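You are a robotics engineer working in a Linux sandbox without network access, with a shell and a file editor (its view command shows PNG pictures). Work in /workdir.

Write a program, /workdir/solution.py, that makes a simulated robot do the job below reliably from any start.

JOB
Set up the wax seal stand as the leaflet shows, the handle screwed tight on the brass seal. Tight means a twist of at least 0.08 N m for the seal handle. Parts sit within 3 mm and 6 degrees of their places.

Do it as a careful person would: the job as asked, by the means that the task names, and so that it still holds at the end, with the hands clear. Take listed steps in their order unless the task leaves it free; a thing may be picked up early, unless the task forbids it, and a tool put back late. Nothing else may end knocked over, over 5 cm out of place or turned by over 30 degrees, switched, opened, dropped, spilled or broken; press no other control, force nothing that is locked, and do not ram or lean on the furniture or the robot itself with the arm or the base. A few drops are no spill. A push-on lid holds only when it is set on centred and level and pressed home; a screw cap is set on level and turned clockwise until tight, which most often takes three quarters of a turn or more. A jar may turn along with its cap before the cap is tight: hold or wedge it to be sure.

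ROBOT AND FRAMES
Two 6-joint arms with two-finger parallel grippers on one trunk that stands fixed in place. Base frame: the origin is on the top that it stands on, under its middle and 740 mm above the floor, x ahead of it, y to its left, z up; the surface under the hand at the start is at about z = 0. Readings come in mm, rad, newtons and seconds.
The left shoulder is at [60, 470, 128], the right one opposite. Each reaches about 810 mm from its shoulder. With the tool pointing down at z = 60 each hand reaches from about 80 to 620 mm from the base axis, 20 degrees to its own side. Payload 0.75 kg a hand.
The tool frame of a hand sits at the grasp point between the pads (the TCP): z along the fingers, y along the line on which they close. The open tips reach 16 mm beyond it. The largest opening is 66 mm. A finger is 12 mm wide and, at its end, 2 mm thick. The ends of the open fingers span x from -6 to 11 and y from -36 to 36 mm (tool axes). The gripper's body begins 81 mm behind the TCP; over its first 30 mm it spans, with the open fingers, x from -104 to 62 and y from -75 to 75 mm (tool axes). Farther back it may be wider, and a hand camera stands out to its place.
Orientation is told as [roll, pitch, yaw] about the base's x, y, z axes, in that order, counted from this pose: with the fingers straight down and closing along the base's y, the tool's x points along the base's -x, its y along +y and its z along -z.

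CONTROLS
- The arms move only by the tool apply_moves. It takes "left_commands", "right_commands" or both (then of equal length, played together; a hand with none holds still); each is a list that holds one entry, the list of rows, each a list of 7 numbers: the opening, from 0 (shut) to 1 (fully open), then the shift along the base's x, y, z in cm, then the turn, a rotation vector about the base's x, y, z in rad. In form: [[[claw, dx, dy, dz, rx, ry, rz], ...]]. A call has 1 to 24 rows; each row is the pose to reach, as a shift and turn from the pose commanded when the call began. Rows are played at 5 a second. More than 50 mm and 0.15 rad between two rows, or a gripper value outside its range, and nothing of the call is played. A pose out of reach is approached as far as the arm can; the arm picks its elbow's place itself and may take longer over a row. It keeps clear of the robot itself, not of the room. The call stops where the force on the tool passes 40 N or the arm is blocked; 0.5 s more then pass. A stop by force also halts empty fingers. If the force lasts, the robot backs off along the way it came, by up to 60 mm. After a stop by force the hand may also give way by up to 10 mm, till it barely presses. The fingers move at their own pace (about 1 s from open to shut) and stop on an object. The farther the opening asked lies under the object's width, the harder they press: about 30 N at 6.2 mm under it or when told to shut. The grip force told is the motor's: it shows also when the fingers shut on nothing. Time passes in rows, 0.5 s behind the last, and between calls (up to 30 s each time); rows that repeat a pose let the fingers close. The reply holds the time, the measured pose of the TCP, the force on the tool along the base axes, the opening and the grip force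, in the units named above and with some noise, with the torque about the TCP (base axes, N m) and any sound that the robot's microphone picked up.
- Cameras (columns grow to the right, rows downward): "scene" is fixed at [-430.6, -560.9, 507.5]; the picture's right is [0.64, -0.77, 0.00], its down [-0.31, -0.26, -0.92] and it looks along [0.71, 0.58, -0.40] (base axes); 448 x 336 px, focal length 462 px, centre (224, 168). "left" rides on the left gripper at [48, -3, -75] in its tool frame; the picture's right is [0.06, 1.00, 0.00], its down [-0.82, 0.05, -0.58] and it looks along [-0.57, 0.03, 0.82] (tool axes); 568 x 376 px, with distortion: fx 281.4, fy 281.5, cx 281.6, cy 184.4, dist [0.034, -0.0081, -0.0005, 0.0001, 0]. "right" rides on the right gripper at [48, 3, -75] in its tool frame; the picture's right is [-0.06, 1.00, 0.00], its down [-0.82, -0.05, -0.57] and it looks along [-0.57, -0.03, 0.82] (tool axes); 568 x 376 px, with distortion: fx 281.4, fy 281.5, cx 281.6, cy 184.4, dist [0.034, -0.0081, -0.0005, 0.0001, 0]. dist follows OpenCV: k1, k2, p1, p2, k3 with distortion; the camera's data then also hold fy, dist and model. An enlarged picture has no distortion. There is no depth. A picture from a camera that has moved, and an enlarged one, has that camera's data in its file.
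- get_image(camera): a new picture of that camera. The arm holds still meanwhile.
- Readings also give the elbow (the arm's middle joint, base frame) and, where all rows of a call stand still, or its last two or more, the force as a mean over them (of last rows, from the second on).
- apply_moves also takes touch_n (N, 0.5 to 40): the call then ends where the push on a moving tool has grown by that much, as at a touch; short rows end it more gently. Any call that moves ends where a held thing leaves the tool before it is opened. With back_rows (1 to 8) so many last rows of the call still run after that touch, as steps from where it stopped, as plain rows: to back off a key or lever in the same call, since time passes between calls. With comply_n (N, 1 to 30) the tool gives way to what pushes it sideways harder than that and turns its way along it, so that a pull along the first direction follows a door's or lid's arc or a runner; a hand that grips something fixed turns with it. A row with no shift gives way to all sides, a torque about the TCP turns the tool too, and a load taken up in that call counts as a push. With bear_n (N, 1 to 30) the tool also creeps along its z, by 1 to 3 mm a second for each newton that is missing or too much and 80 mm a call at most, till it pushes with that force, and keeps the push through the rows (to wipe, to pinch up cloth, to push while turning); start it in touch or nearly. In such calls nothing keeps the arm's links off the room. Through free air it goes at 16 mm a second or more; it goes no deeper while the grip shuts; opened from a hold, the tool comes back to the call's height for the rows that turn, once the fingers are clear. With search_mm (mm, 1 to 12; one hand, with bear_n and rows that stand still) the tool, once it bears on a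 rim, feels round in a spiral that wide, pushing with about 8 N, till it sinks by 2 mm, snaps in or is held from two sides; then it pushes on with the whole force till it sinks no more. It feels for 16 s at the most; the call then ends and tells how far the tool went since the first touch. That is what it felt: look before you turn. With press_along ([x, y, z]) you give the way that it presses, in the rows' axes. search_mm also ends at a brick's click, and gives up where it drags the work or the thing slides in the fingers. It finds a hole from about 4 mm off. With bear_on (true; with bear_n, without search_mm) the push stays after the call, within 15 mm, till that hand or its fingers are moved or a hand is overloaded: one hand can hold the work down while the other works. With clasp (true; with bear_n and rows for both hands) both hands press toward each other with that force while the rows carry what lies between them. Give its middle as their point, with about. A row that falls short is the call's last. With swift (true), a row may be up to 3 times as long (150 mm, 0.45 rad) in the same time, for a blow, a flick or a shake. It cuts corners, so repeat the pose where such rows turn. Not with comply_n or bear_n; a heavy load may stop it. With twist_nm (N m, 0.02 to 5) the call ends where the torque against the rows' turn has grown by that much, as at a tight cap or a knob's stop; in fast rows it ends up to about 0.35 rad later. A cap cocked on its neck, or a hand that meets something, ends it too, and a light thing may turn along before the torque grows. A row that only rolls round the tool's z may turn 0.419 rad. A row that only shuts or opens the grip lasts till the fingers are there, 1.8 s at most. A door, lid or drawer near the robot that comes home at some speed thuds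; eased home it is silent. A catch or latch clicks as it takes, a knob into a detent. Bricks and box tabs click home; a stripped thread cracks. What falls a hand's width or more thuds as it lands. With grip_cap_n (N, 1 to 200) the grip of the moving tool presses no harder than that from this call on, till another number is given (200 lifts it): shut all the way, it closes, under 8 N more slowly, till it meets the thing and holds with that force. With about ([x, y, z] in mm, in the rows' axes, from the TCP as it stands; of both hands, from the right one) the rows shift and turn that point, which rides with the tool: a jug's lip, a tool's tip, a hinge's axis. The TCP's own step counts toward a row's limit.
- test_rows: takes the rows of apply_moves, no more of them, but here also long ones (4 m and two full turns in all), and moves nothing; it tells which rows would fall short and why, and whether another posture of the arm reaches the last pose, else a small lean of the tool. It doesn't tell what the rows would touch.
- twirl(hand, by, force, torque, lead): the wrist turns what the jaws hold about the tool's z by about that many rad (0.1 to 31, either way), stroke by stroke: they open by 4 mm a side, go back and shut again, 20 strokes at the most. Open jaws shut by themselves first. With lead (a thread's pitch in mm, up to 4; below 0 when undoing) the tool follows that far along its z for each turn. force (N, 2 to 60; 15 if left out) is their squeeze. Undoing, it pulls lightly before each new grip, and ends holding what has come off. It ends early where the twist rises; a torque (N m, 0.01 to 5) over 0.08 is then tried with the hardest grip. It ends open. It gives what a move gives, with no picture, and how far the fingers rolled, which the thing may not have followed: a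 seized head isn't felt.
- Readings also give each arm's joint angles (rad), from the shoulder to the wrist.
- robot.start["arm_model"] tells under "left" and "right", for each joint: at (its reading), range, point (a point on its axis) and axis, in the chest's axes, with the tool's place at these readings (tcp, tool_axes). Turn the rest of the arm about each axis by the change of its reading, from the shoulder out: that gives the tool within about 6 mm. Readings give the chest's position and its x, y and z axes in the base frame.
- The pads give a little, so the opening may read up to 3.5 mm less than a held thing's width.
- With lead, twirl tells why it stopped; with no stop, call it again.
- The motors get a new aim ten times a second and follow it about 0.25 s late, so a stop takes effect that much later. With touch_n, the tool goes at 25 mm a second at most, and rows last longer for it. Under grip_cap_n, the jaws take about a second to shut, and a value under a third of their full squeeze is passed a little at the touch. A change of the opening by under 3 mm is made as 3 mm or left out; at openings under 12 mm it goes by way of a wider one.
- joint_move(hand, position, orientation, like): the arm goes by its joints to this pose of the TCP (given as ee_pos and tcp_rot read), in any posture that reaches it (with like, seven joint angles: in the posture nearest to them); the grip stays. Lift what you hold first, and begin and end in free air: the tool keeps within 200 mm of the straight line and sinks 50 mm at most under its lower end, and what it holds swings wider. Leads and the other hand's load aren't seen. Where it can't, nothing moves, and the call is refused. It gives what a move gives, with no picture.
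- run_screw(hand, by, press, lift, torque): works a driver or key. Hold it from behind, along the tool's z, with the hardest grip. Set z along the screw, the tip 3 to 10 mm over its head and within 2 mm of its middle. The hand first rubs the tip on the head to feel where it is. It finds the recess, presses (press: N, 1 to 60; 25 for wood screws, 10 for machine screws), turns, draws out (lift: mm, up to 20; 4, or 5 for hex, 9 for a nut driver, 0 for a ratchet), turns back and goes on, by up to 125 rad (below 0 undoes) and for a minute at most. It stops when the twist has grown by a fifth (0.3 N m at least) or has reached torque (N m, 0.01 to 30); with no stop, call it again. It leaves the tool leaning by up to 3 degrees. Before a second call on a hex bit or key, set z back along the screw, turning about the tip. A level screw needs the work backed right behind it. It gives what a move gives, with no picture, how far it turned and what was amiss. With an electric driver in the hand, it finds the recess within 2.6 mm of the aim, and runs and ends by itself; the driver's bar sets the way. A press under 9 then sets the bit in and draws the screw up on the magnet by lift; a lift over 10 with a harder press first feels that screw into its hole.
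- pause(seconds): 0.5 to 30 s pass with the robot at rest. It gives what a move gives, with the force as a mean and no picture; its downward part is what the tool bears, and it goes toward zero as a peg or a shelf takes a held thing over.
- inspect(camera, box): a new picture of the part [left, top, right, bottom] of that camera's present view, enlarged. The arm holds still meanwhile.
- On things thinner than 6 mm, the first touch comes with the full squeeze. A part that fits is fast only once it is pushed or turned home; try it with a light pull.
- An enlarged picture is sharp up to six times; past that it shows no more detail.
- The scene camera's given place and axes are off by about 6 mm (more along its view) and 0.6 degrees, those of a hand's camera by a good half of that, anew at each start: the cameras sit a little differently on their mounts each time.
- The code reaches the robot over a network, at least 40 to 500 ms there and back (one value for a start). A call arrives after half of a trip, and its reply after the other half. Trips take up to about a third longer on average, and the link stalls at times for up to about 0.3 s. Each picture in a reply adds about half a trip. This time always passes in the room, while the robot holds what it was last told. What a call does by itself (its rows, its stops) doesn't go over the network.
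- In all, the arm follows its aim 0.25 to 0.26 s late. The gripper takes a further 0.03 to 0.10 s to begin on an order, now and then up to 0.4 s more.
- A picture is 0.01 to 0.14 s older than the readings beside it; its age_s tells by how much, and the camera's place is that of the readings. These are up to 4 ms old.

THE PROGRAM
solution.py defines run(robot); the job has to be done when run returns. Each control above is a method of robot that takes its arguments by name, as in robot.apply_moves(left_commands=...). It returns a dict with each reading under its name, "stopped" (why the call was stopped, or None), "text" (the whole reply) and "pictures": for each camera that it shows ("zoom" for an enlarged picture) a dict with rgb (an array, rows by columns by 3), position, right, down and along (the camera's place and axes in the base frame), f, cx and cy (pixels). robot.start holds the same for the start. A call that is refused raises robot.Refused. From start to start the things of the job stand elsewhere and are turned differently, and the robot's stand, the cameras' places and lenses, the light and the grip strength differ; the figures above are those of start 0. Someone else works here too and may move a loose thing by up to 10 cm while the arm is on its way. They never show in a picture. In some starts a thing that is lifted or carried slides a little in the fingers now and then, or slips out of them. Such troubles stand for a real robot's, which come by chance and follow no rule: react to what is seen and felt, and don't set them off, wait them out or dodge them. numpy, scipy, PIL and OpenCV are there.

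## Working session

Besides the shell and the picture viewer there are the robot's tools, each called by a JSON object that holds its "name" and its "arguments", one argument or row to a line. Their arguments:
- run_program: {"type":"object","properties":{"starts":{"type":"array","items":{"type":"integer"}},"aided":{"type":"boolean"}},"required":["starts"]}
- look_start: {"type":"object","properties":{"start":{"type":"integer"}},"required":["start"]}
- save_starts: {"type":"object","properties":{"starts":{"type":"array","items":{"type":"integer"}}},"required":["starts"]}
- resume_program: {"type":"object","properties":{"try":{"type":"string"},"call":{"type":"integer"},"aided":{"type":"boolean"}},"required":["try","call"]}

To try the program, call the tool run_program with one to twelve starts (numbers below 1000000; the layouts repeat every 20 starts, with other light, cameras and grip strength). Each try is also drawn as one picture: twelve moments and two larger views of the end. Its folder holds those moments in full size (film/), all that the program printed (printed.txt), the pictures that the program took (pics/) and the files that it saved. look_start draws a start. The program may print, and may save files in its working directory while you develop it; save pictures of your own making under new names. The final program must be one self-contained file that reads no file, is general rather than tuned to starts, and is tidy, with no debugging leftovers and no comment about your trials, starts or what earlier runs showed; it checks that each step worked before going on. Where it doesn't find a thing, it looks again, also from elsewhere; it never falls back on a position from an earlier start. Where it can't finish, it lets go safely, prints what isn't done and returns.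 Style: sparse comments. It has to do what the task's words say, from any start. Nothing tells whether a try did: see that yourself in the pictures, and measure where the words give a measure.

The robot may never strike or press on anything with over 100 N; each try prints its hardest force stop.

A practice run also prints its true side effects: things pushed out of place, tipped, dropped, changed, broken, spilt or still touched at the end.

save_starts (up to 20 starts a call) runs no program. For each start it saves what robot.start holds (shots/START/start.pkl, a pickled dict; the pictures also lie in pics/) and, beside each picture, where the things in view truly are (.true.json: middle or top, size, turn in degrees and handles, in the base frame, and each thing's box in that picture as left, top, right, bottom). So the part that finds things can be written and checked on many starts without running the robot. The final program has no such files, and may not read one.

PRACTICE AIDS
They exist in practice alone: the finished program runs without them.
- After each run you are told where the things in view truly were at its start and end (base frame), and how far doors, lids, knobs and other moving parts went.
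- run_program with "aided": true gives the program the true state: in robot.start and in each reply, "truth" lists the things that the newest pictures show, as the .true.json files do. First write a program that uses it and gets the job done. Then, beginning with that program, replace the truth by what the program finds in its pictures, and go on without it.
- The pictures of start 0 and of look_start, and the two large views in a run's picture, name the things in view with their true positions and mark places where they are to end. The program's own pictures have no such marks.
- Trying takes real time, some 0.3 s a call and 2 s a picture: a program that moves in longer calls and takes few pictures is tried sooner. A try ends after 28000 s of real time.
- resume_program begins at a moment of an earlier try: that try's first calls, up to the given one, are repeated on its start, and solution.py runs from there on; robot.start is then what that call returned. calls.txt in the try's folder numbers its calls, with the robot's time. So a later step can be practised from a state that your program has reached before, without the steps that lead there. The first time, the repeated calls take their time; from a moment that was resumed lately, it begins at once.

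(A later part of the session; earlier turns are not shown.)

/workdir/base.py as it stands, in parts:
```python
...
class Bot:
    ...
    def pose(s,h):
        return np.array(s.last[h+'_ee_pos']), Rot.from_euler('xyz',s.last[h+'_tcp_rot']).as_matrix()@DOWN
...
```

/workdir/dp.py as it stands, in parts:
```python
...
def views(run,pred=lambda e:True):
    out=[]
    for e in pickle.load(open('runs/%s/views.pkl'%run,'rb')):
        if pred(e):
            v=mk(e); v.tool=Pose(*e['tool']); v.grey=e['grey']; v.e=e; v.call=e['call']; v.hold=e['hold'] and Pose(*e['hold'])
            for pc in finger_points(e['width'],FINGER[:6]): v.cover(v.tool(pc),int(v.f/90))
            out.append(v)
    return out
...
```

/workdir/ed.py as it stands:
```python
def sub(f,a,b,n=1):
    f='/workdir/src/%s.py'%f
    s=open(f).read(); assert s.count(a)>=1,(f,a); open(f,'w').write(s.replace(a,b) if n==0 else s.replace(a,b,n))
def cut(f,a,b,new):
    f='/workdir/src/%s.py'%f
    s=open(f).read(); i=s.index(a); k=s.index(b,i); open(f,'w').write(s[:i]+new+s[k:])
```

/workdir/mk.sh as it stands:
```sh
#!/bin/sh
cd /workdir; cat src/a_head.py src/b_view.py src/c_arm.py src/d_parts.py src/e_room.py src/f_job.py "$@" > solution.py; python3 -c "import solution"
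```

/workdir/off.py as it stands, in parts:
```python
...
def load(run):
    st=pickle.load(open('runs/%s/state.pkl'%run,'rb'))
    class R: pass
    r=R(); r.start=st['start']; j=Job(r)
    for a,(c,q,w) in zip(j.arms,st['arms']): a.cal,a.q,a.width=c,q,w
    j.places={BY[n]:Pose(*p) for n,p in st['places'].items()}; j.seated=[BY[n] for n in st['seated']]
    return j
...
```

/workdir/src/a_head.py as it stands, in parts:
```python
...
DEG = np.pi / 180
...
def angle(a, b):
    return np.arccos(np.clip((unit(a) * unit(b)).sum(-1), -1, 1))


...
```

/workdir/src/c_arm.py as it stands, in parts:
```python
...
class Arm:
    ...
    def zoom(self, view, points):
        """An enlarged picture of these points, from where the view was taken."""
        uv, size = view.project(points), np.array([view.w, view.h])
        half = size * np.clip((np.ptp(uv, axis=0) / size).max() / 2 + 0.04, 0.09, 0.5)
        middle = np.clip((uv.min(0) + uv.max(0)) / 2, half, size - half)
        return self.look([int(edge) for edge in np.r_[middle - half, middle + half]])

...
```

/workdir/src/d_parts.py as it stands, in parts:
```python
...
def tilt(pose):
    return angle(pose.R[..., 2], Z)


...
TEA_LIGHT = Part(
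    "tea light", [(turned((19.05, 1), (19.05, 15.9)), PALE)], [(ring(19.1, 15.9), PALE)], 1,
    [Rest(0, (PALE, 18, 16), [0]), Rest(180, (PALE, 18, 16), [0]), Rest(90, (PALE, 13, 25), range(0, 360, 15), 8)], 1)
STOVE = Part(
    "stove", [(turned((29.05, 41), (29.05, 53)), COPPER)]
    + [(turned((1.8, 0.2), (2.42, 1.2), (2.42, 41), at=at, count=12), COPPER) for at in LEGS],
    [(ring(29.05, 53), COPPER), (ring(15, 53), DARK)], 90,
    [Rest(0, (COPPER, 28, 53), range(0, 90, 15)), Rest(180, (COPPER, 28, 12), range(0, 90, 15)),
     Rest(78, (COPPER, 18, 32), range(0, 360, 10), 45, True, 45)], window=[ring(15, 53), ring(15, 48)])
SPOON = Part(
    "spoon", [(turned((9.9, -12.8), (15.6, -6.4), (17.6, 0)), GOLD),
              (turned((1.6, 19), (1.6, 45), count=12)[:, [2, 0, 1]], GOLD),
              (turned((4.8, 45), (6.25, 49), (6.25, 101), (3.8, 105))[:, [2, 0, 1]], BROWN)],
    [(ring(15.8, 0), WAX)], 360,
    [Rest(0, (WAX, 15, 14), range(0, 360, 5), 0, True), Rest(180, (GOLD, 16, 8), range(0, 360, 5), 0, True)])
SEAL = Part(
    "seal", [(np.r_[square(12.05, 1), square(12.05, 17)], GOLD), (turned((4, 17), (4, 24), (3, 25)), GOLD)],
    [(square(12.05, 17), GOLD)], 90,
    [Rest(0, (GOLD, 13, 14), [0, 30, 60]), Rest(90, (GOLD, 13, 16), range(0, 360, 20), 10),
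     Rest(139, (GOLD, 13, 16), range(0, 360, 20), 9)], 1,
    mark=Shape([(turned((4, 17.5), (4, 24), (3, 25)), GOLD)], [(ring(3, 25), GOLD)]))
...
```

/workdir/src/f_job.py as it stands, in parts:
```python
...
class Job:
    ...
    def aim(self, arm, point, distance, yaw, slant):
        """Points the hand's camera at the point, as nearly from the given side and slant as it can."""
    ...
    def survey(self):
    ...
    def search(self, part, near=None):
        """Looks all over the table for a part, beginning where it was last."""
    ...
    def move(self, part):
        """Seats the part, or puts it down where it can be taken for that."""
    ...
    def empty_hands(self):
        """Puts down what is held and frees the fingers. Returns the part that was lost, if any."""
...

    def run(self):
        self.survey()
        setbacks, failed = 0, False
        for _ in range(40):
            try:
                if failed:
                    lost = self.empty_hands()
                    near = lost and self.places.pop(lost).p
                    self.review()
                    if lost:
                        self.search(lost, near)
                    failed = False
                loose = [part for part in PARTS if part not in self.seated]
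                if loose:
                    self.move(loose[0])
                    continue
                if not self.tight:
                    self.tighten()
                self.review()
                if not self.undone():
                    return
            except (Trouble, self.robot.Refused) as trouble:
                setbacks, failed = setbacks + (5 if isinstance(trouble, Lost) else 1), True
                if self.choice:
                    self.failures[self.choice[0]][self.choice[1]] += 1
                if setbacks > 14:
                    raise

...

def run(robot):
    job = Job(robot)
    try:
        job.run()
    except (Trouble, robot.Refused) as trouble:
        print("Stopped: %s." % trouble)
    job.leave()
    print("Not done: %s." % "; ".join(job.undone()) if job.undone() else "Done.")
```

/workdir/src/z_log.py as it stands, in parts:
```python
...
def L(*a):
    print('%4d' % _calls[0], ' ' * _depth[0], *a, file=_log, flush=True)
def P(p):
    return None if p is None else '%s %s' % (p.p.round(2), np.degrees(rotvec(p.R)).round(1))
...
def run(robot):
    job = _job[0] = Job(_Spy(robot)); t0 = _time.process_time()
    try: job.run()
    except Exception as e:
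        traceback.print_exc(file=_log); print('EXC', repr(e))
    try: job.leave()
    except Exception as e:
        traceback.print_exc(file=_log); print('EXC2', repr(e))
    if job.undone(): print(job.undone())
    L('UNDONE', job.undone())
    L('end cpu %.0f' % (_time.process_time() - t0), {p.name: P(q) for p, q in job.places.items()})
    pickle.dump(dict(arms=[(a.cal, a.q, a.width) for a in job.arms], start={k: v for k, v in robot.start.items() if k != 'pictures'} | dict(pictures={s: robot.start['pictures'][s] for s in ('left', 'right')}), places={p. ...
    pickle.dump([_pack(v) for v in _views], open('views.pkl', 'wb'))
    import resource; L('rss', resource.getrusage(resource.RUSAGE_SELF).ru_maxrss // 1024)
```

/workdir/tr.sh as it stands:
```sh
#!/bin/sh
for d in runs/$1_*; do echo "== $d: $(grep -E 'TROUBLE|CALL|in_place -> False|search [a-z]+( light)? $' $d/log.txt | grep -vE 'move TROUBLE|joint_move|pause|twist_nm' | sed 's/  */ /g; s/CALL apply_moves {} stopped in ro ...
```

View /workdir/v/tl.png

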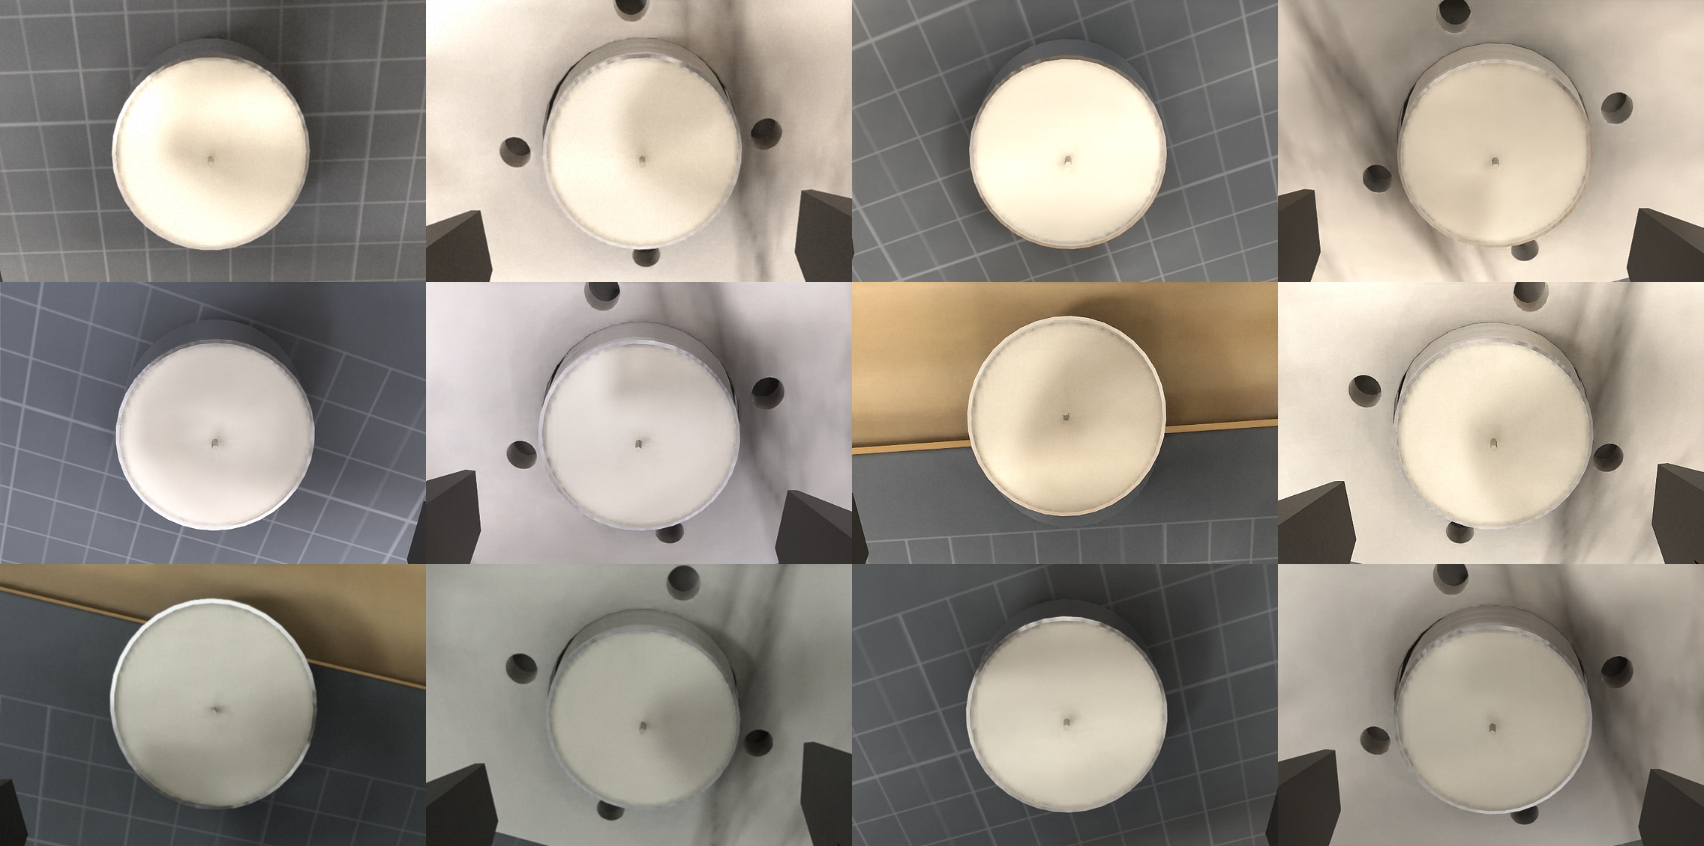

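```bash
cd /workdir && python3 - <<'E'
from ed import *
sub('src/f_job.py','''    def run(self):
        self.survey()
        setbacks, failed = 0, False''','''    def work(self):
        setbacks, failed = 0, False''',1)
sub('src/f_job.py','''        job.run()
''','''        job.survey()
        job.work()
''',1)
sub('src/z_log.py','try: job.run()','try: job.survey(); BEFORE(job); job.work()',1)
sub('src/z_log.py','def run(robot):','def BEFORE(job): pass\ndef run(robot):',1)
E
cat > src/dev_topple.py <<'E'

TOPPLE = [[(TEA_LIGHT, 1), (SEAL, 1)], [(TEA_LIGHT, 2), (SPOON, 1)], [(STOVE, 1), (SEAL, 2)], [(STOVE, 2), (TEA_LIGHT, 1)]]
def BEFORE(job):
    pick = {23: 0}.get(0, int(abs(job.robot.start['left_ee_pos'][0]) * 10) % len(TOPPLE))
    for part, k in TOPPLE[WHICH if WHICH is not None else pick]:
        rest = part.rests[k]
        L('TOPPLE', part.name, k)
        plan0 = Job.plan
        Job.plan = lambda j, p, toward=None: plan0(j, p, rest)
        try:
            for n in range(4):
                job.move(part)
                if angle(job.places[part].R @ rest.pose.R[2], Z) < 25 * DEG and abs(tilt(job.places[part]) - tilt(rest.pose)) < .4: break
        except Trouble as e:
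            L('TOPPLE failed', e); job.empty_hands()
        Job.plan = plan0
        L('TOPPLED', part.name, P(job.places[part]), np.degrees(tilt(job.places[part])))
        near = job.places[part].p
        for yaw in (0, 80):
            arm = job.arms[int(near[1] < 0)]; v = job.aim(arm, near, 150, yaw, 25)
            if v: arm.zoom(v, job.places[part](part.points))
        with suppress(Lost): job.search(part, near)
WHICH = None
E
./mk.sh src/z_log.py src/dev_topple.py; python3 - <<'E'
import pickle
for s in range(20):
    st=pickle.load(open('/workdir/shots/%d/start.pkl'%s,'rb')); print(s,int(abs(st['left_ee_pos'][0])*10)%4,end=' | ')
E
```

```text
0 3 | 1 2 | 2 2 | 3 1 | 4 3 | 5 3 | 6 2 | 7 3 | 8 2 | 9 1 | 10 3 | 11 3 | 12 1 | 13 0 | 14 0 | 15 2 | 16 0 | 17 0 | 18 1 | 19 0 | Traceback (most recent call last):
  File "<stdin>", line 2, in <module>
  File "/workdir/ed.py", line 3, in sub
    s=open(f).read(); assert s.count(a)>=1,(f,a); open(f,'w').write(s.replace(a,b) if n==0 else s.replace(a,b,n))
      ~~~~^^^
FileNotFoundError: [Errno 2] No such file or directory: '/workdir/src/src/f_job.py.py'
```

```bash
cd /workdir && cat ed.py; python3 - <<'E'
from ed import *
sub('f_job','''    def run(self):
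        self.survey()
        setbacks, failed = 0, False''','''    def work(self):
        setbacks, failed = 0, False''',1)
sub('f_job','''        job.run()
''','''        job.survey()
        job.work()
''',1)
sub('z_log','try: job.run()','try: job.survey(); BEFORE(job); job.work()',1)
sub('z_log','def run(robot):','def BEFORE(job): pass\ndef run(robot):',1)
E
./mk.sh src/z_log.py src/dev_topple.py; grep -n BEFORE solution.py
```

```text
def sub(f,a,b,n=1):
    f='/workdir/src/%s.py'%f
    s=open(f).read(); assert s.count(a)>=1,(f,a); open(f,'w').write(s.replace(a,b) if n==0 else s.replace(a,b,n))
def cut(f,a,b,new):
    f='/workdir/src/%s.py'%f
    s=open(f).read(); i=s.index(a); k=s.index(b,i); open(f,'w').write(s[:i]+new+s[k:])
1679:def BEFORE(job): pass
1682:    try: job.survey(); BEFORE(job); job.work()
1696:def BEFORE(job):
```

{"name": "run_program", "arguments": {
  "starts": [13,3,2,4]
}}

```text
start 13: the program ran to its end; ended at 2329 s after 1371 calls; force stops 0; side effects: none; picture: runs/028_start13/film.png
truly, at the start (base frame, mm): tea light middle [402.0, 180.0, 15.0], turned -72.0 degrees; wax stove middle [304.0, -147.0, 35.0], turned 41.0 degrees; melting spoon middle [242.0, 246.0, 15.0], turned 87.0 degrees; brass seal middle [254.0, -250.0, 16.0], turned 74.0 degrees; seal handle middle [193.0, -151.0, 16.0], turned -126.0 degrees; marble stand middle [295.0, 25.0, 47.0], turned -90.0 degrees; wax seal board middle [315.0, 25.0, 10.0], turned -90.0 degrees; wax seal stand leaflet middle [604.0, -34.0, 133.0], turned -90.0 degrees
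truly, at the end (base frame, mm): tea light middle [296.0, 26.0, 30.0], turned -108.0 degrees; wax stove middle [295.0, 25.0, 50.0], turned 91.0 degrees; melting spoon middle [296.0, 69.0, 80.0], turned -90.0 degrees; brass seal middle [296.0, -43.0, 36.0], turned 88.0 degrees; seal handle middle [296.0, -43.0, 75.0], turned 110.0 degrees; jute twine middle [630.0, -405.0, 37.0], turned 90.0 degrees; marble stand middle [296.0, 25.0, 47.0], turned -90.0 degrees; wax seal board middle [315.0, 25.0, 10.0], turned -90.0 degrees

start 3: the program ran to its end; ended at 2898 s after 1077 calls; force stops 0; side effects: none; picture: runs/028_start3/film.png
truly, at the start (base frame, mm): tea light middle [290.0, 8.0, 15.0], turned -75.0 degrees; wax stove middle [281.0, -138.0, 35.0], turned 162.0 degrees; melting spoon middle [241.0, 254.0, 15.0], turned 14.0 degrees; brass seal middle [125.0, -185.0, 21.0], turned -173.0 degrees; seal handle middle [300.0, -233.0, 17.0], turned -90.0 degrees; wax seal stand leaflet middle [480.0, 91.0, 133.0], turned -86.0 degrees; marble stand middle [195.0, 25.0, 47.0], turned -90.0 degrees; wax seal board middle [215.0, 25.0, 10.0], turned -90.0 degrees; jute twine middle [530.0, -405.0, 37.0], turned 90.0 degrees
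truly, at the end (base frame, mm): tea light middle [196.0, 25.0, 30.0], turned 86.0 degrees; wax stove middle [195.0, 25.0, 50.0], turned -180.0 degrees; melting spoon middle [195.0, 69.0, 80.0], turned -90.0 degrees; brass seal middle [195.0, -43.0, 36.0], turned 178.0 degrees; seal handle middle [195.0, -43.0, 75.0], turned -130.0 degrees; jute twine middle [530.0, -405.0, 37.0], turned 90.0 degrees; wax seal stand leaflet middle [480.0, 91.0, 133.0], turned -86.0 degrees; marble stand middle [195.0, 25.0, 47.0], turned -90.0 degrees

start 2: the program ran to its end; ended at 1381 s after 769 calls; force stops 0; side effects: none; picture: runs/028_start2/film.png
truly, at the start (base frame, mm): tea light middle [306.0, 90.0, 15.0], turned 148.0 degrees; wax stove middle [301.0, -110.0, 35.0], turned 121.0 degrees; melting spoon middle [155.0, 246.0, 15.0], turned 25.0 degrees; brass seal middle [107.0, -220.0, 21.0], turned 28.0 degrees; seal handle middle [276.0, -206.0, 20.0], turned 94.0 degrees; wax seal stand leaflet middle [484.0, 8.0, 133.0], turned -94.0 degrees; marble stand middle [195.0, 25.0, 47.0], turned -90.0 degrees; wax seal board middle [215.0, 25.0, 10.0], turned -90.0 degrees; jute twine middle [530.0, -405.0, 37.0], turned 90.0 degrees
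truly, at the end (base frame, mm): tea light middle [195.0, 25.0, 30.0], turned 148.0 degrees; wax stove middle [195.0, 25.0, 50.0], turned 90.0 degrees; melting spoon middle [195.0, 69.0, 80.0], turned -90.0 degrees; brass seal middle [195.0, -43.0, 36.0], turned -92.0 degrees; seal handle middle [195.0, -43.0, 75.0], turned 113.0 degrees; jute twine middle [530.0, -405.0, 37.0], turned 90.0 degrees; marble stand middle [195.0, 25.0, 47.0], turned -90.0 degrees; wax seal board middle [215.0, 25.0, 10.0], turned -90.0 degrees; wax seal stand leaflet middle [484.0, 8.0, 133.0], turned -94.0 degrees

start 4: the program ran to its end; ended at 1112 s after 393 calls; force stops 0; side effects: none; picture: runs/028_start4/film.png
truly, at the start (base frame, mm): tea light middle [256.0, 159.0, 15.0], turned -71.0 degrees; wax stove middle [357.0, -197.0, 35.0], turned 124.0 degrees; melting spoon middle [140.0, 169.0, 12.0], turned -74.0 degrees; brass seal middle [151.0, -242.0, 21.0], turned 65.0 degrees; seal handle middle [161.0, -193.0, 19.0], turned -178.0 degrees; marble stand middle [245.0, -25.0, 47.0], turned -90.0 degrees; wax seal board middle [265.0, -25.0, 10.0], turned -90.0 degrees; wax seal stand leaflet middle [524.0, 43.0, 133.0], turned -87.0 degrees; jute twine middle [580.0, -455.0, 37.0], turned 90.0 degrees
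truly, at the end (base frame, mm): tea light middle [245.0, -25.0, 30.0], turned -44.0 degrees; wax stove middle [264.0, -226.0, 33.0], turned -168.0 degrees; melting spoon middle [140.0, 169.0, 12.0], turned -74.0 degrees; brass seal middle [151.0, -242.0, 21.0], turned 65.0 degrees; seal handle middle [161.0, -193.0, 19.0], turned -178.0 degrees; jute twine middle [580.0, -455.0, 37.0], turned 90.0 degrees; wax seal stand leaflet middle [524.0, 43.0, 133.0], turned -87.0 degrees; marble stand middle [245.0, -25.0, 47.0], turned -90.0 degrees; wax seal board middle [265.0, -25.0, 10.0], turned -90.0 degrees
EXC Lost('no way was found to take the tea light')
['the tea light is not in its place', 'the stove is not in its place', 'the spoon is not in its place', 'the seal is not in its place', 'the handle is not in its place', 'the handle is not screwed tight']
```

```bash
cd /workdir && for s in 13 3 2 4; do echo "=== $s"; grep -aE 'TOPPL|TROUBLE|measure ->|in_place|search [a-z]+( light)? $|CALL|set_down|  seat ' runs/028_start$s/log.txt | grep -vE 'move TROUBLE|joint_move|pause|twist_nm' | sed 's/  */ /g; s/\[ /[/g; s/CALL apply_moves {} stopped in row [0-9]* //' | cut -c1-110 | head -75; done
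```

```text
=== 13
 35 TOPPLE tea light 1
 44 measure -> tea light [107.44 155.19 8.09] [0. -0. 2.4] tilt 0 0.83
 53 set_down left 
 77 measure -> tea light [20.89 194.23 25.87] [-40. 66.5 53. ] tilt 74 0.37
 83 measure -> tea light [21.52 188.46 27.09] [-49. 80. 49.] tilt 90 0.42
 89 measure -> tea light [20.67 194.14 25.92] [-39.8 66.5 53.3] tilt 74 0.40
 95 measure -> tea light [21.6 188.28 27.08] [-49.2 80. 49.2] tilt 90 0.44
 101 measure -> tea light [20.6 194.11 26. ] [-40.1 66.6 52.8] tilt 74 0.39
 107 measure -> tea light [21.51 188.11 27.07] [-49.5 79.8 49.5] tilt 90 0.48
 107 reach_for TROUBLE no way was found to take the tea light
 107 TOPPLE failed no way was found to take the tea light
 107 TOPPLED tea light [21.51 188.11 27.07] [-49.5 79.8 49.5] 90.06090982783202
 114 search tea light 
 117 TOPPLE seal 1
 126 measure -> seal [-40.07 -271.63 3.9 ] [12.7 11.4 -105.4] tilt 15 0.67
 137 set_down right 
 149 TOPPLED seal [90. 58. 20.05] [69.3 69.3 -69.3] 89.99999999999999
 160 search seal 
 171 measure -> tea light [21.53 188.77 27.3 ] [-48.2 80.3 48.3] tilt 90 0.47
 179 measure -> tea light [20.91 188.34 27.08] [-48. 80.4 48. ] tilt 90 0.62
 189 seat left 
 217 in_place -> True tea light miss [0.5 0.54 -0.88 -0.06 -0.02 -0.03]
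 230 measure -> stove [9.48 -171.24 7.83] [-0. -0. 30.2] tilt 0 0.58
 239 seat right 
 422 seat TROUBLE the stove did not go in
 424 set_down right 
 442 in_place -> True tea light miss [0.14 0.48 -0.59 -0.23 0.85 0.04]
 453 measure -> stove [75.83 -149.15 7.89] [0. 0. 71.] tilt 0 0.72
 462 seat right 
 647 seat TROUBLE the stove did not go in
 649 set_down right 
 675 in_place -> False tea light miss [-0.67 -8.73 6.79 -21.76 1.1 -0.66]
 684 measure -> tea light [0.24 -9.69 30.45] [-18.9 19.6 87. ] tilt 25 0.57
 693 measure -> tea light [0.11 -9.77 30.47] [-18.2 18.8 87.3] tilt 24 0.54
 706 seat left 
 761 in_place -> False tea light miss [0.59 -0.75 4.47 -11.1 -0.71 1.28]
 769 measure -> tea light [-5.75 -0.17 39.16] [34.8 117.8 -19.2] tilt 122 0.43
 776 measure -> tea light [0.74 -1.37 44.67] [114.6 120. -18.1] tilt 162 0.63
 784 measure -> tea light [0.34 -1.55 43.42] [108.7 133.6 -9.3] tilt 170 0.55
 793 measure -> tea light [0.48 -6.32 27.82] [-12.9 13.5 87.2] tilt 17 0.64
 801 measure -> tea light [1.13 -6.94 28.77] [-16.9 15.4 94. ] tilt 20 0.57
 811 seat left 
 859 in_place -> True tea light miss [-0.07 0.56 -0.34 -0.06 0.04 0.19]
 867 measure -> stove [74.98 -149.46 7.8 ] [0. 0. 89.1] tilt 0 0.77
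 879 seat right 
 937 in_place -> True stove miss [-0.43 0.14 -0.47 0.2 -0.15 0.12]
 949 measure -> spoon [-50.97 263.74 22.23] [4.4 2.3 -92.9] tilt 4 0.81
 958 seat left 
 981 in_place -> True spoon miss [-0.26 -0.51 0.18 0.09 -0.32 -0.17]
 995 measure -> seal [90.72 57.93 20.13] [69.8 69. -69.7] tilt 90 0.62
1010 measure -> seal [90.62 57.94 20.15] [69.9 69. -69.7] tilt 90 0.60
1017 measure -> seal [90.8 57.88 20. ] [69.7 69.1 -69.6] tilt 90 0.64
1026 set_down left 
1046 measure -> seal [14.32 188.53 20.1 ] [-46.5 81.1 46.5] tilt 90 0.79
1055 set_down left 
1081 measure -> seal [20.14 -199.99 8.13] [-0. 0. -59.8] tilt 0 0.83
1090 seat right 
1117 in_place -> True seal miss [-0.2 -1.07 -0.4 0.05 -0.04 0.05]
1125 measure -> handle [-71.27 -172.94 20.28] [-131.8 1. 120.7] tilt 95 0.54
1134 set_down right 
1155 measure -> handle [20.15 -199.67 8. ] [-0. 0. -27.4] tilt 0 0.70
1164 seat right 
1190 in_place -> True handle miss [-0.04 -0.32 -0.45 -0.08 0.14 0.07]
1357 in_place -> True spoon miss [-0.12 0.35 0.45 0.12 -0.2 -0.39]
1362 in_place -> True handle miss [0.23 -0.13 0.06 0.16 0.25 0.01]
=== 3
 26 TOPPLE tea light 2
 34 measure -> tea light [95.53 -17.16 8.44] [-0. -0.1 -2.1] tilt 0 0.55
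 44 set_down left 
 57 TOPPLED tea light [-31.55 160. 27.05] [-127.3 0. 127.3] 89.99999999999999
 67 search tea light 
 70 TOPPLE spoon 1
 78 measure -> spoon [88.18 239.06 22.06] [6. -2.3 -166.2] tilt 4 0.81
 85 measure -> spoon [88.15 238.91 22.35] [6.2 -2.4 -166.2] tilt 5 0.80
 92 measure -> spoon [88.13 238.84 22.58] [6. -2.4 -166.2] tilt 4 0.77
 99 measure -> spoon [88.17 238.82 22.45] [6.1 -2.6 -166.2] tilt 5 0.78
 106 measure -> spoon [88.31 238.82 22.6 ] [6.2 -3. -166.2] tilt 5 0.77
 113 measure -> spoon [88.19 238.75 22.63] [6.3 -2.7 -166.2] tilt 5 0.78
 120 measure -> spoon [88.18 238.98 22.27] [6.1 -2.5 -166.1] tilt 5 0.80
 120 reach_for TROUBLE no way was found to take the spoon
 120 TOPPLE failed no way was found to take the spoon
 120 TOPPLED spoon [88.18 238.98 22.27] [6.1 -2.5 -166.1] 4.525458993771132
 127 search spoon 
 135 measure -> tea light [-30.14 157.3 27.08] [126.7 1.5 -126.5] tilt 90 0.36
 143 measure -> tea light [-27.31 158.16 27.23] [122.1 10.5 -122.2] tilt 90 0.12
 143 search tea light 
 152 measure -> tea light [-30.8 156.76 26.92] [-126.6 1.5 126.6] tilt 90 0.50
 161 measure -> tea light [-46.77 156. 27.01] [0. 90. -0.] tilt 90 0.43
 169 measure -> tea light [-30.49 156.95 27.12] [126.9 1. -126.7] tilt 90 0.41
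 177 measure -> tea light [-46.62 156.21 26.95] [-0. 90. 0.] tilt 90 0.42
 186 measure -> tea light [-30.56 156.34 27.03] [-126.5 1.8 126.5] tilt 90 0.40
 186 reach_for TROUBLE no way was found to take the tea light
 194 measure -> tea light [-46.92 156.19 26.98] [0.2 90. -0.2] tilt 90 0.39
 201 measure -> tea light [-46.53 156.32 27.13] [0.3 90.1 -0.3] tilt 90 0.51
 210 set_down left 
 232 measure -> tea light [-45.64 161.27 27.27] [3. 90. -3.] tilt 90 0.38
 239 measure -> tea light [-46.63 160.91 27.09] [-1.1 90. 1.1] tilt 90 0.42
 250 set_down left 
 272 measure -> tea light [-49.11 166.15 26.95] [3.4 90. -3.4] tilt 90 0.43
 279 measure -> tea light [-50.15 165.87 27.04] [3.3 90.1 -3.3] tilt 90 0.63
 288 set_down left 
 310 measure -> tea light [-46.75 159.29 27.24] [2.9 89.9 -2.9] tilt 90 0.37
 318 measure -> tea light [-47.67 159.13 27.07] [-0.5 90. 0.5] tilt 90 0.45
 327 set_down left 
 348 measure -> tea light [-30.92 158.18 26.9 ] [-126.8 1. 126.8] tilt 90 0.34
 348 search tea light 
 360 measure -> tea light [-47.54 158.14 26.9 ] [0.4 90. -0.4] tilt 90 0.35
 368 measure -> tea light [-47.65 158.66 27.06] [0.2 90.1 -0.2] tilt 90 0.61
 377 set_down left 
 398 measure -> tea light [-46.84 159.23 27.16] [2.2 90. -2.2] tilt 90 0.36
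 406 measure -> tea light [-47.22 159.11 27.07] [-0.4 90. 0.4] tilt 90 0.44
 415 set_down left 
 437 measure -> tea light [-48.81 159.48 26.94] [0.2 90. -0.2] tilt 90 0.39
 444 measure -> tea light [-48.92 159.68 27.06] [-0. 90.1 0. ] tilt 90 0.62
 453 set_down left 
 474 measure -> tea light [-29.27 158.02 27.21] [-125.4 4.2 125.3] tilt 90 0.35
 474 search tea light 
 486 measure -> tea light [-29.37 158.22 27.05] [-125.9 3. 125.8] tilt 90 0.52
 495 set_down left 
 517 measure -> tea light [-40.24 156.95 5.2 ] [1.3 0.7 132.1] tilt 1 0.58
 525 measure -> tea light [-40.54 157.72 5.37] [-0.5 -1. 132.7] tilt 1 0.59
 534 seat left 
 568 in_place -> False tea light miss [0.96 2.12 1.6 8.66 0.86 -0.6 ]
 576 measure -> tea light [0.42 -0.65 41.64] [-111. 129.9 11.1] tilt 168 0.47
 584 measure -> tea light [1.37 -0.05 40.82] [-160.4 73.1 11.4] tilt 172 0.51
 593 measure -> tea light [0.2 -0.85 41. ] [-94.7 139.2 11.2] tilt 166 0.69
 602 measure -> tea light [0.95 -0.88 41.05] [-134.2 111.2 10. ] tilt 171 0.48
 611 measure -> tea light [-0.02 1.47 24.6 ] [5.9 6.8 -82.4] tilt 8 0.45
 619 measure -> tea light [0.83 2.87 25.19] [11.6 11.2 -90.6] tilt 14 0.44
 629 seat left 
 654 in_place -> True tea light miss [0.38 -0.05 -2.43 -0.24 -0.01 -0.04]
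 664 measure -> stove [86.24 -162.64 7.97] [0.1 0. 72.4] tilt 0 0.79
 673 seat right 
 699 in_place -> True stove miss [-0.56 -0.57 -0.56 0.28 0.3 -0.1 ]
 709 measure -> spoon [87.87 238.8 22.61] [6.2 -2.9 -166.1] tilt 5 0.75
 718 seat left 
 750 in_place -> False spoon miss [0.41 -0.23 1.42 -0.25 -10.09 0.35]
 758 measure -> spoon [1.06 -0.53 83.24] [-8.4 -7.9 90.2] tilt 10 0.81
 767 seat left 
 787 in_place -> True spoon miss [0.13 0.3 -0.39 0.19 -0.33 0.26]
 795 measure -> seal [-69.75 -209.74 8.06] [0. 0. 6.7] tilt 0 0.85
=== 2
 25 TOPPLE stove 1
 35 measure -> stove [106.41 -135.29 7.92] [-0. -0. 30.9] tilt 0 0.74
 48 set_down left 
 75 measure -> stove [-61.74 145.92 27.9 ] [10.4 82.1 62.4] tilt 78 0.66
 85 set_down left 
 98 TOPPLED stove [-40. 160. 61.] [-127.3 127.3 0. ] 180.0
 107 search stove 
 110 TOPPLE seal 2
 117 measure -> seal [-89.27 -243.57 8.08] [0. -0. 28.6] tilt 0 0.62
 126 set_down right 
 150 measure -> seal [31.2 -206.14 20.14] [-110.7 29.2 110.7] tilt 90 0.75
 161 set_down right 
 173 TOPPLED seal [27.39 -204.26 28.84] [-154.1 41.3 57.6] 139.0
 181 search seal 
 198 measure -> tea light [100.52 63.38 30.29] [-0.1 109.5 -0. ] tilt 109 0.29
 198 search tea light 
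 207 measure -> tea light [105.29 -6.03 8.05] [0. 0. 0.9] tilt 0 0.75
 220 seat left 
 238 in_place -> True tea light miss [-0.08 0.68 -0.07 0.07 -1.09 -0.05]
 247 measure -> stove [-39.81 158.2 61.04] [0.9 179.9 -0.1] tilt 180 0.73
 254 (left hand): the held thing left the tool; the commanded pose is now the measured one | stopped in row 6 
 254 take TROUBLE a move was stopped: stopped in row 6 (left hand): the held thing left the tool; the commande
 265 in_place -> True tea light miss [0.14 0.6 -0.11 -0.16 0.4 0.1 ]
 265 search stove 
 276 measure -> stove [-38.99 158.97 61.03] [-125.5 129. -0.2] tilt 180 0.74
 285 set_down left 
 304 measure -> stove [-39.9 158.62 61.01] [125.1 -129.4 -0.1] tilt 180 0.71
 314 set_down left 
 335 measure -> stove [-64.46 146.01 29.09] [-48.7 63.7 -12.6] tilt 80 0.74
 343 measure -> stove [-64.57 146.64 29.18] [-47.6 63.7 -13.5] tilt 79 0.63
 352 seat left 
 372 in_place -> True stove miss [-0.19 0.2 -0.17 -0.18 -0.07 -0.15]
 379 measure -> spoon [-2.35 240.1 22.62] [5.4 -0.9 -155. ] tilt 4 0.78
 388 seat left 
 408 in_place -> True spoon miss [-0.03 -0.01 -0.02 0.09 -0.3 0.39]
 428 measure -> seal [28.49 -204.56 28.86] [-154.1 41.3 57.7] tilt 139 0.70
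 434 measure -> seal [28.6 -204.53 28.91] [-154.1 41.3 57.6] tilt 139 0.82
 443 set_down right 
 464 measure -> seal [-52.95 -160.47 20.06] [0. 90. -0.] tilt 90 0.83
 473 set_down right 
 492 measure -> seal [20.13 -199.74 8.02] [0. 0. -120.1] tilt 0 0.76
 501 seat right 
 525 in_place -> True seal miss [-0.3 -0.53 -0.34 0.08 -0. -0.03]
 533 measure -> handle [79.93 -196.22 15.75] [61.7 67.6 -67.8] tilt 85 0.79
 546 set_down right 
 566 measure -> handle [21.13 -200.92 7.99] [-0. -0. -66.2] tilt 0 0.80
 575 seat right 
 618 in_place -> True handle miss [-0.03 -0.69 -0.28 -0.09 0.13 0.08]
 755 in_place -> True spoon miss [0.22 0.32 0.53 0.11 -0.23 0.22]
 760 in_place -> True handle miss [0.27 -0.28 -0.11 0.16 0.16 -0. ]
=== 4
 27 TOPPLE stove 2
 34 measure -> stove [112.63 -171.7 7.96] [-0. -0. 34.3] tilt 0 0.71
 43 set_down right 
 55 TOPPLED stove [20. -226.02 27.89] [-36.7 88.5 109.3] 78.0
 64 search stove 
 66 TOPPLE tea light 1
 75 measure -> tea light [11.75 183.74 8.17] [-0. -0.1 -3.4] tilt 0 0.68
 84 set_down left 
 104 measure -> tea light [13.94 193.46 27.16] [-47.2 80.8 47.1] tilt 90 0.41
 116 set_down left 
 128 TOPPLED tea light [20. 200. 23.9] [-90. 155.9 0. ] 180.0
 138 search tea light 
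 153 measure -> tea light [23.79 200.98 4.21] [2.8 1.2 1.3] tilt 3 0.61
 162 seat left 
 191 in_place -> True tea light miss [-0.24 0.38 -2.13 -0.04 0.92 0.19]
 200 measure -> stove [19.19 -226.76 27.98] [-36.8 88.6 109.3] tilt 78 0.81
 204 reach_for TROUBLE there is no free way for the right arm
 215 in_place -> True tea light miss [-0.07 0.31 -2.06 -1.18 2.82 0.12]
 223 measure -> stove [19.31 -226.8 27.98] [-73.8 30.5 37.8] tilt 78 0.82
 227 reach_for TROUBLE there is no free way for the right arm
 243 in_place -> False tea light miss [-0.24 0.45 -2.52 -0.36 3.44 1.03]
 251 measure -> tea light [-0.38 0.26 20.72] [-0.5 1.3 3.5] tilt 1 0.57
 258 measure -> tea light [-0.64 0.26 20.65] [-2.5 0.7 -84. ] tilt 2 0.53
 265 measure -> tea light [-0.6 0.24 20.67] [-2. 0.9 -82.9] tilt 2 0.55
 272 measure -> tea light [-0.69 0.22 20.75] [-2.2 0.8 -82.5] tilt 2 0.55
 279 measure -> tea light [-0.33 0.25 20.33] [-2.1 0.7 -81.2] tilt 2 0.57
 286 measure -> tea light [-0.55 0.23 20.78] [-1.6 0.8 -81.4] tilt 2 0.57
 293 measure -> tea light [-0.46 0.19 20.78] [-1.8 0.5 -80.2] tilt 2 0.52
 293 reach_for TROUBLE no way was found to take the tea light
 300 measure -> tea light [-0.49 0.4 20.35] [-1.3 0.7 -80.6] tilt 1 0.57
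 307 measure -> tea light [-0.43 0.65 19.82] [-1.3 1. -81.4] tilt 2 0.57
 314 measure -> tea light [-0.41 0.1 20.54] [-2. 0.4 -81. ] tilt 2 0.57
 321 measure -> tea light [-0.66 0.12 20.55] [-2.1 0.6 -81. ] tilt 2 0.54
 328 measure -> tea light [-0.45 0.31 20.44] [-1.4 0.6 -80.1] tilt 1 0.58
 335 measure -> tea light [-0.54 0.08 20.44] [-2.5 0.4 -81.3] tilt 2 0.58
 342 measure -> tea light [-0.29 0.41 20.52] [-0.9 0.4 -81.4] tilt 1 0.56
 342 reach_for TROUBLE no way was found to take the tea light
 349 measure -> tea light [-0.48 0.21 20.76] [-1.4 0.5 -81.1] tilt 1 0.57
 356 measure -> tea light [-0.53 0.2 20.47] [-1.9 0.6 -80.3] tilt 2 0.58
 363 measure -> tea light [-0.68 0.16 20.78] [-2.1 1.1 -79.9] tilt 2 0.56
 370 measure -> tea light [-0.61 0.29 20.29] [-1.7 1. -79.9] tilt 2 0.55
 377 measure -> tea light [-0.79 0.12 20.87] [-2.1 0.9 -79.7] tilt 2 0.57
 384 measure -> tea light [-0.72 0.18 20.81] [-1.7 0.7 -80.3] tilt 2 0.58
 391 measure -> tea light [-0.36 0.1 20.59] [-1.3 0.3 -80.4] tilt 1 0.53
 391 reach_for TROUBLE no way was found to take the tea light
```

```bash
cd /workdir && cat > zm.py <<'E'
# zm.py out run:call,call ...  -> montage of the last zoom view at or before each call
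import pickle,cv2,numpy as np,sys
ims=[]
for a in sys.argv[2:]:
    r,cs=a.split(':'); vs=pickle.load(open('runs/%s/views.pkl'%r,'rb'))
    for c in cs.split(','):
        wide=c.endswith('w'); c=int(c.rstrip('w'))
        v=[v for v in vs if (v['K'][0,0]>300)!=wide and v['call']<=c][-1]
        im=cv2.resize(v['rgb'],(426,282))[...,::-1].copy(); cv2.putText(im,'%s %d'%(r[9:],v['call']),(5,20),0,.7,(255,0,255),2); ims.append(im)
while len(ims)%4: ims.append(0*ims[0])
cv2.imwrite('v/%s.png'%sys.argv[1],np.vstack([np.hstack(ims[i:i+4]) for i in range(0,len(ims),4)]))
E
python3 zm.py tl 028_start13:77,83,114,179 028_start3:67,135,152,161,279,517,576 028_start4:104,134,138,153,191
```

```text
(no output)
```

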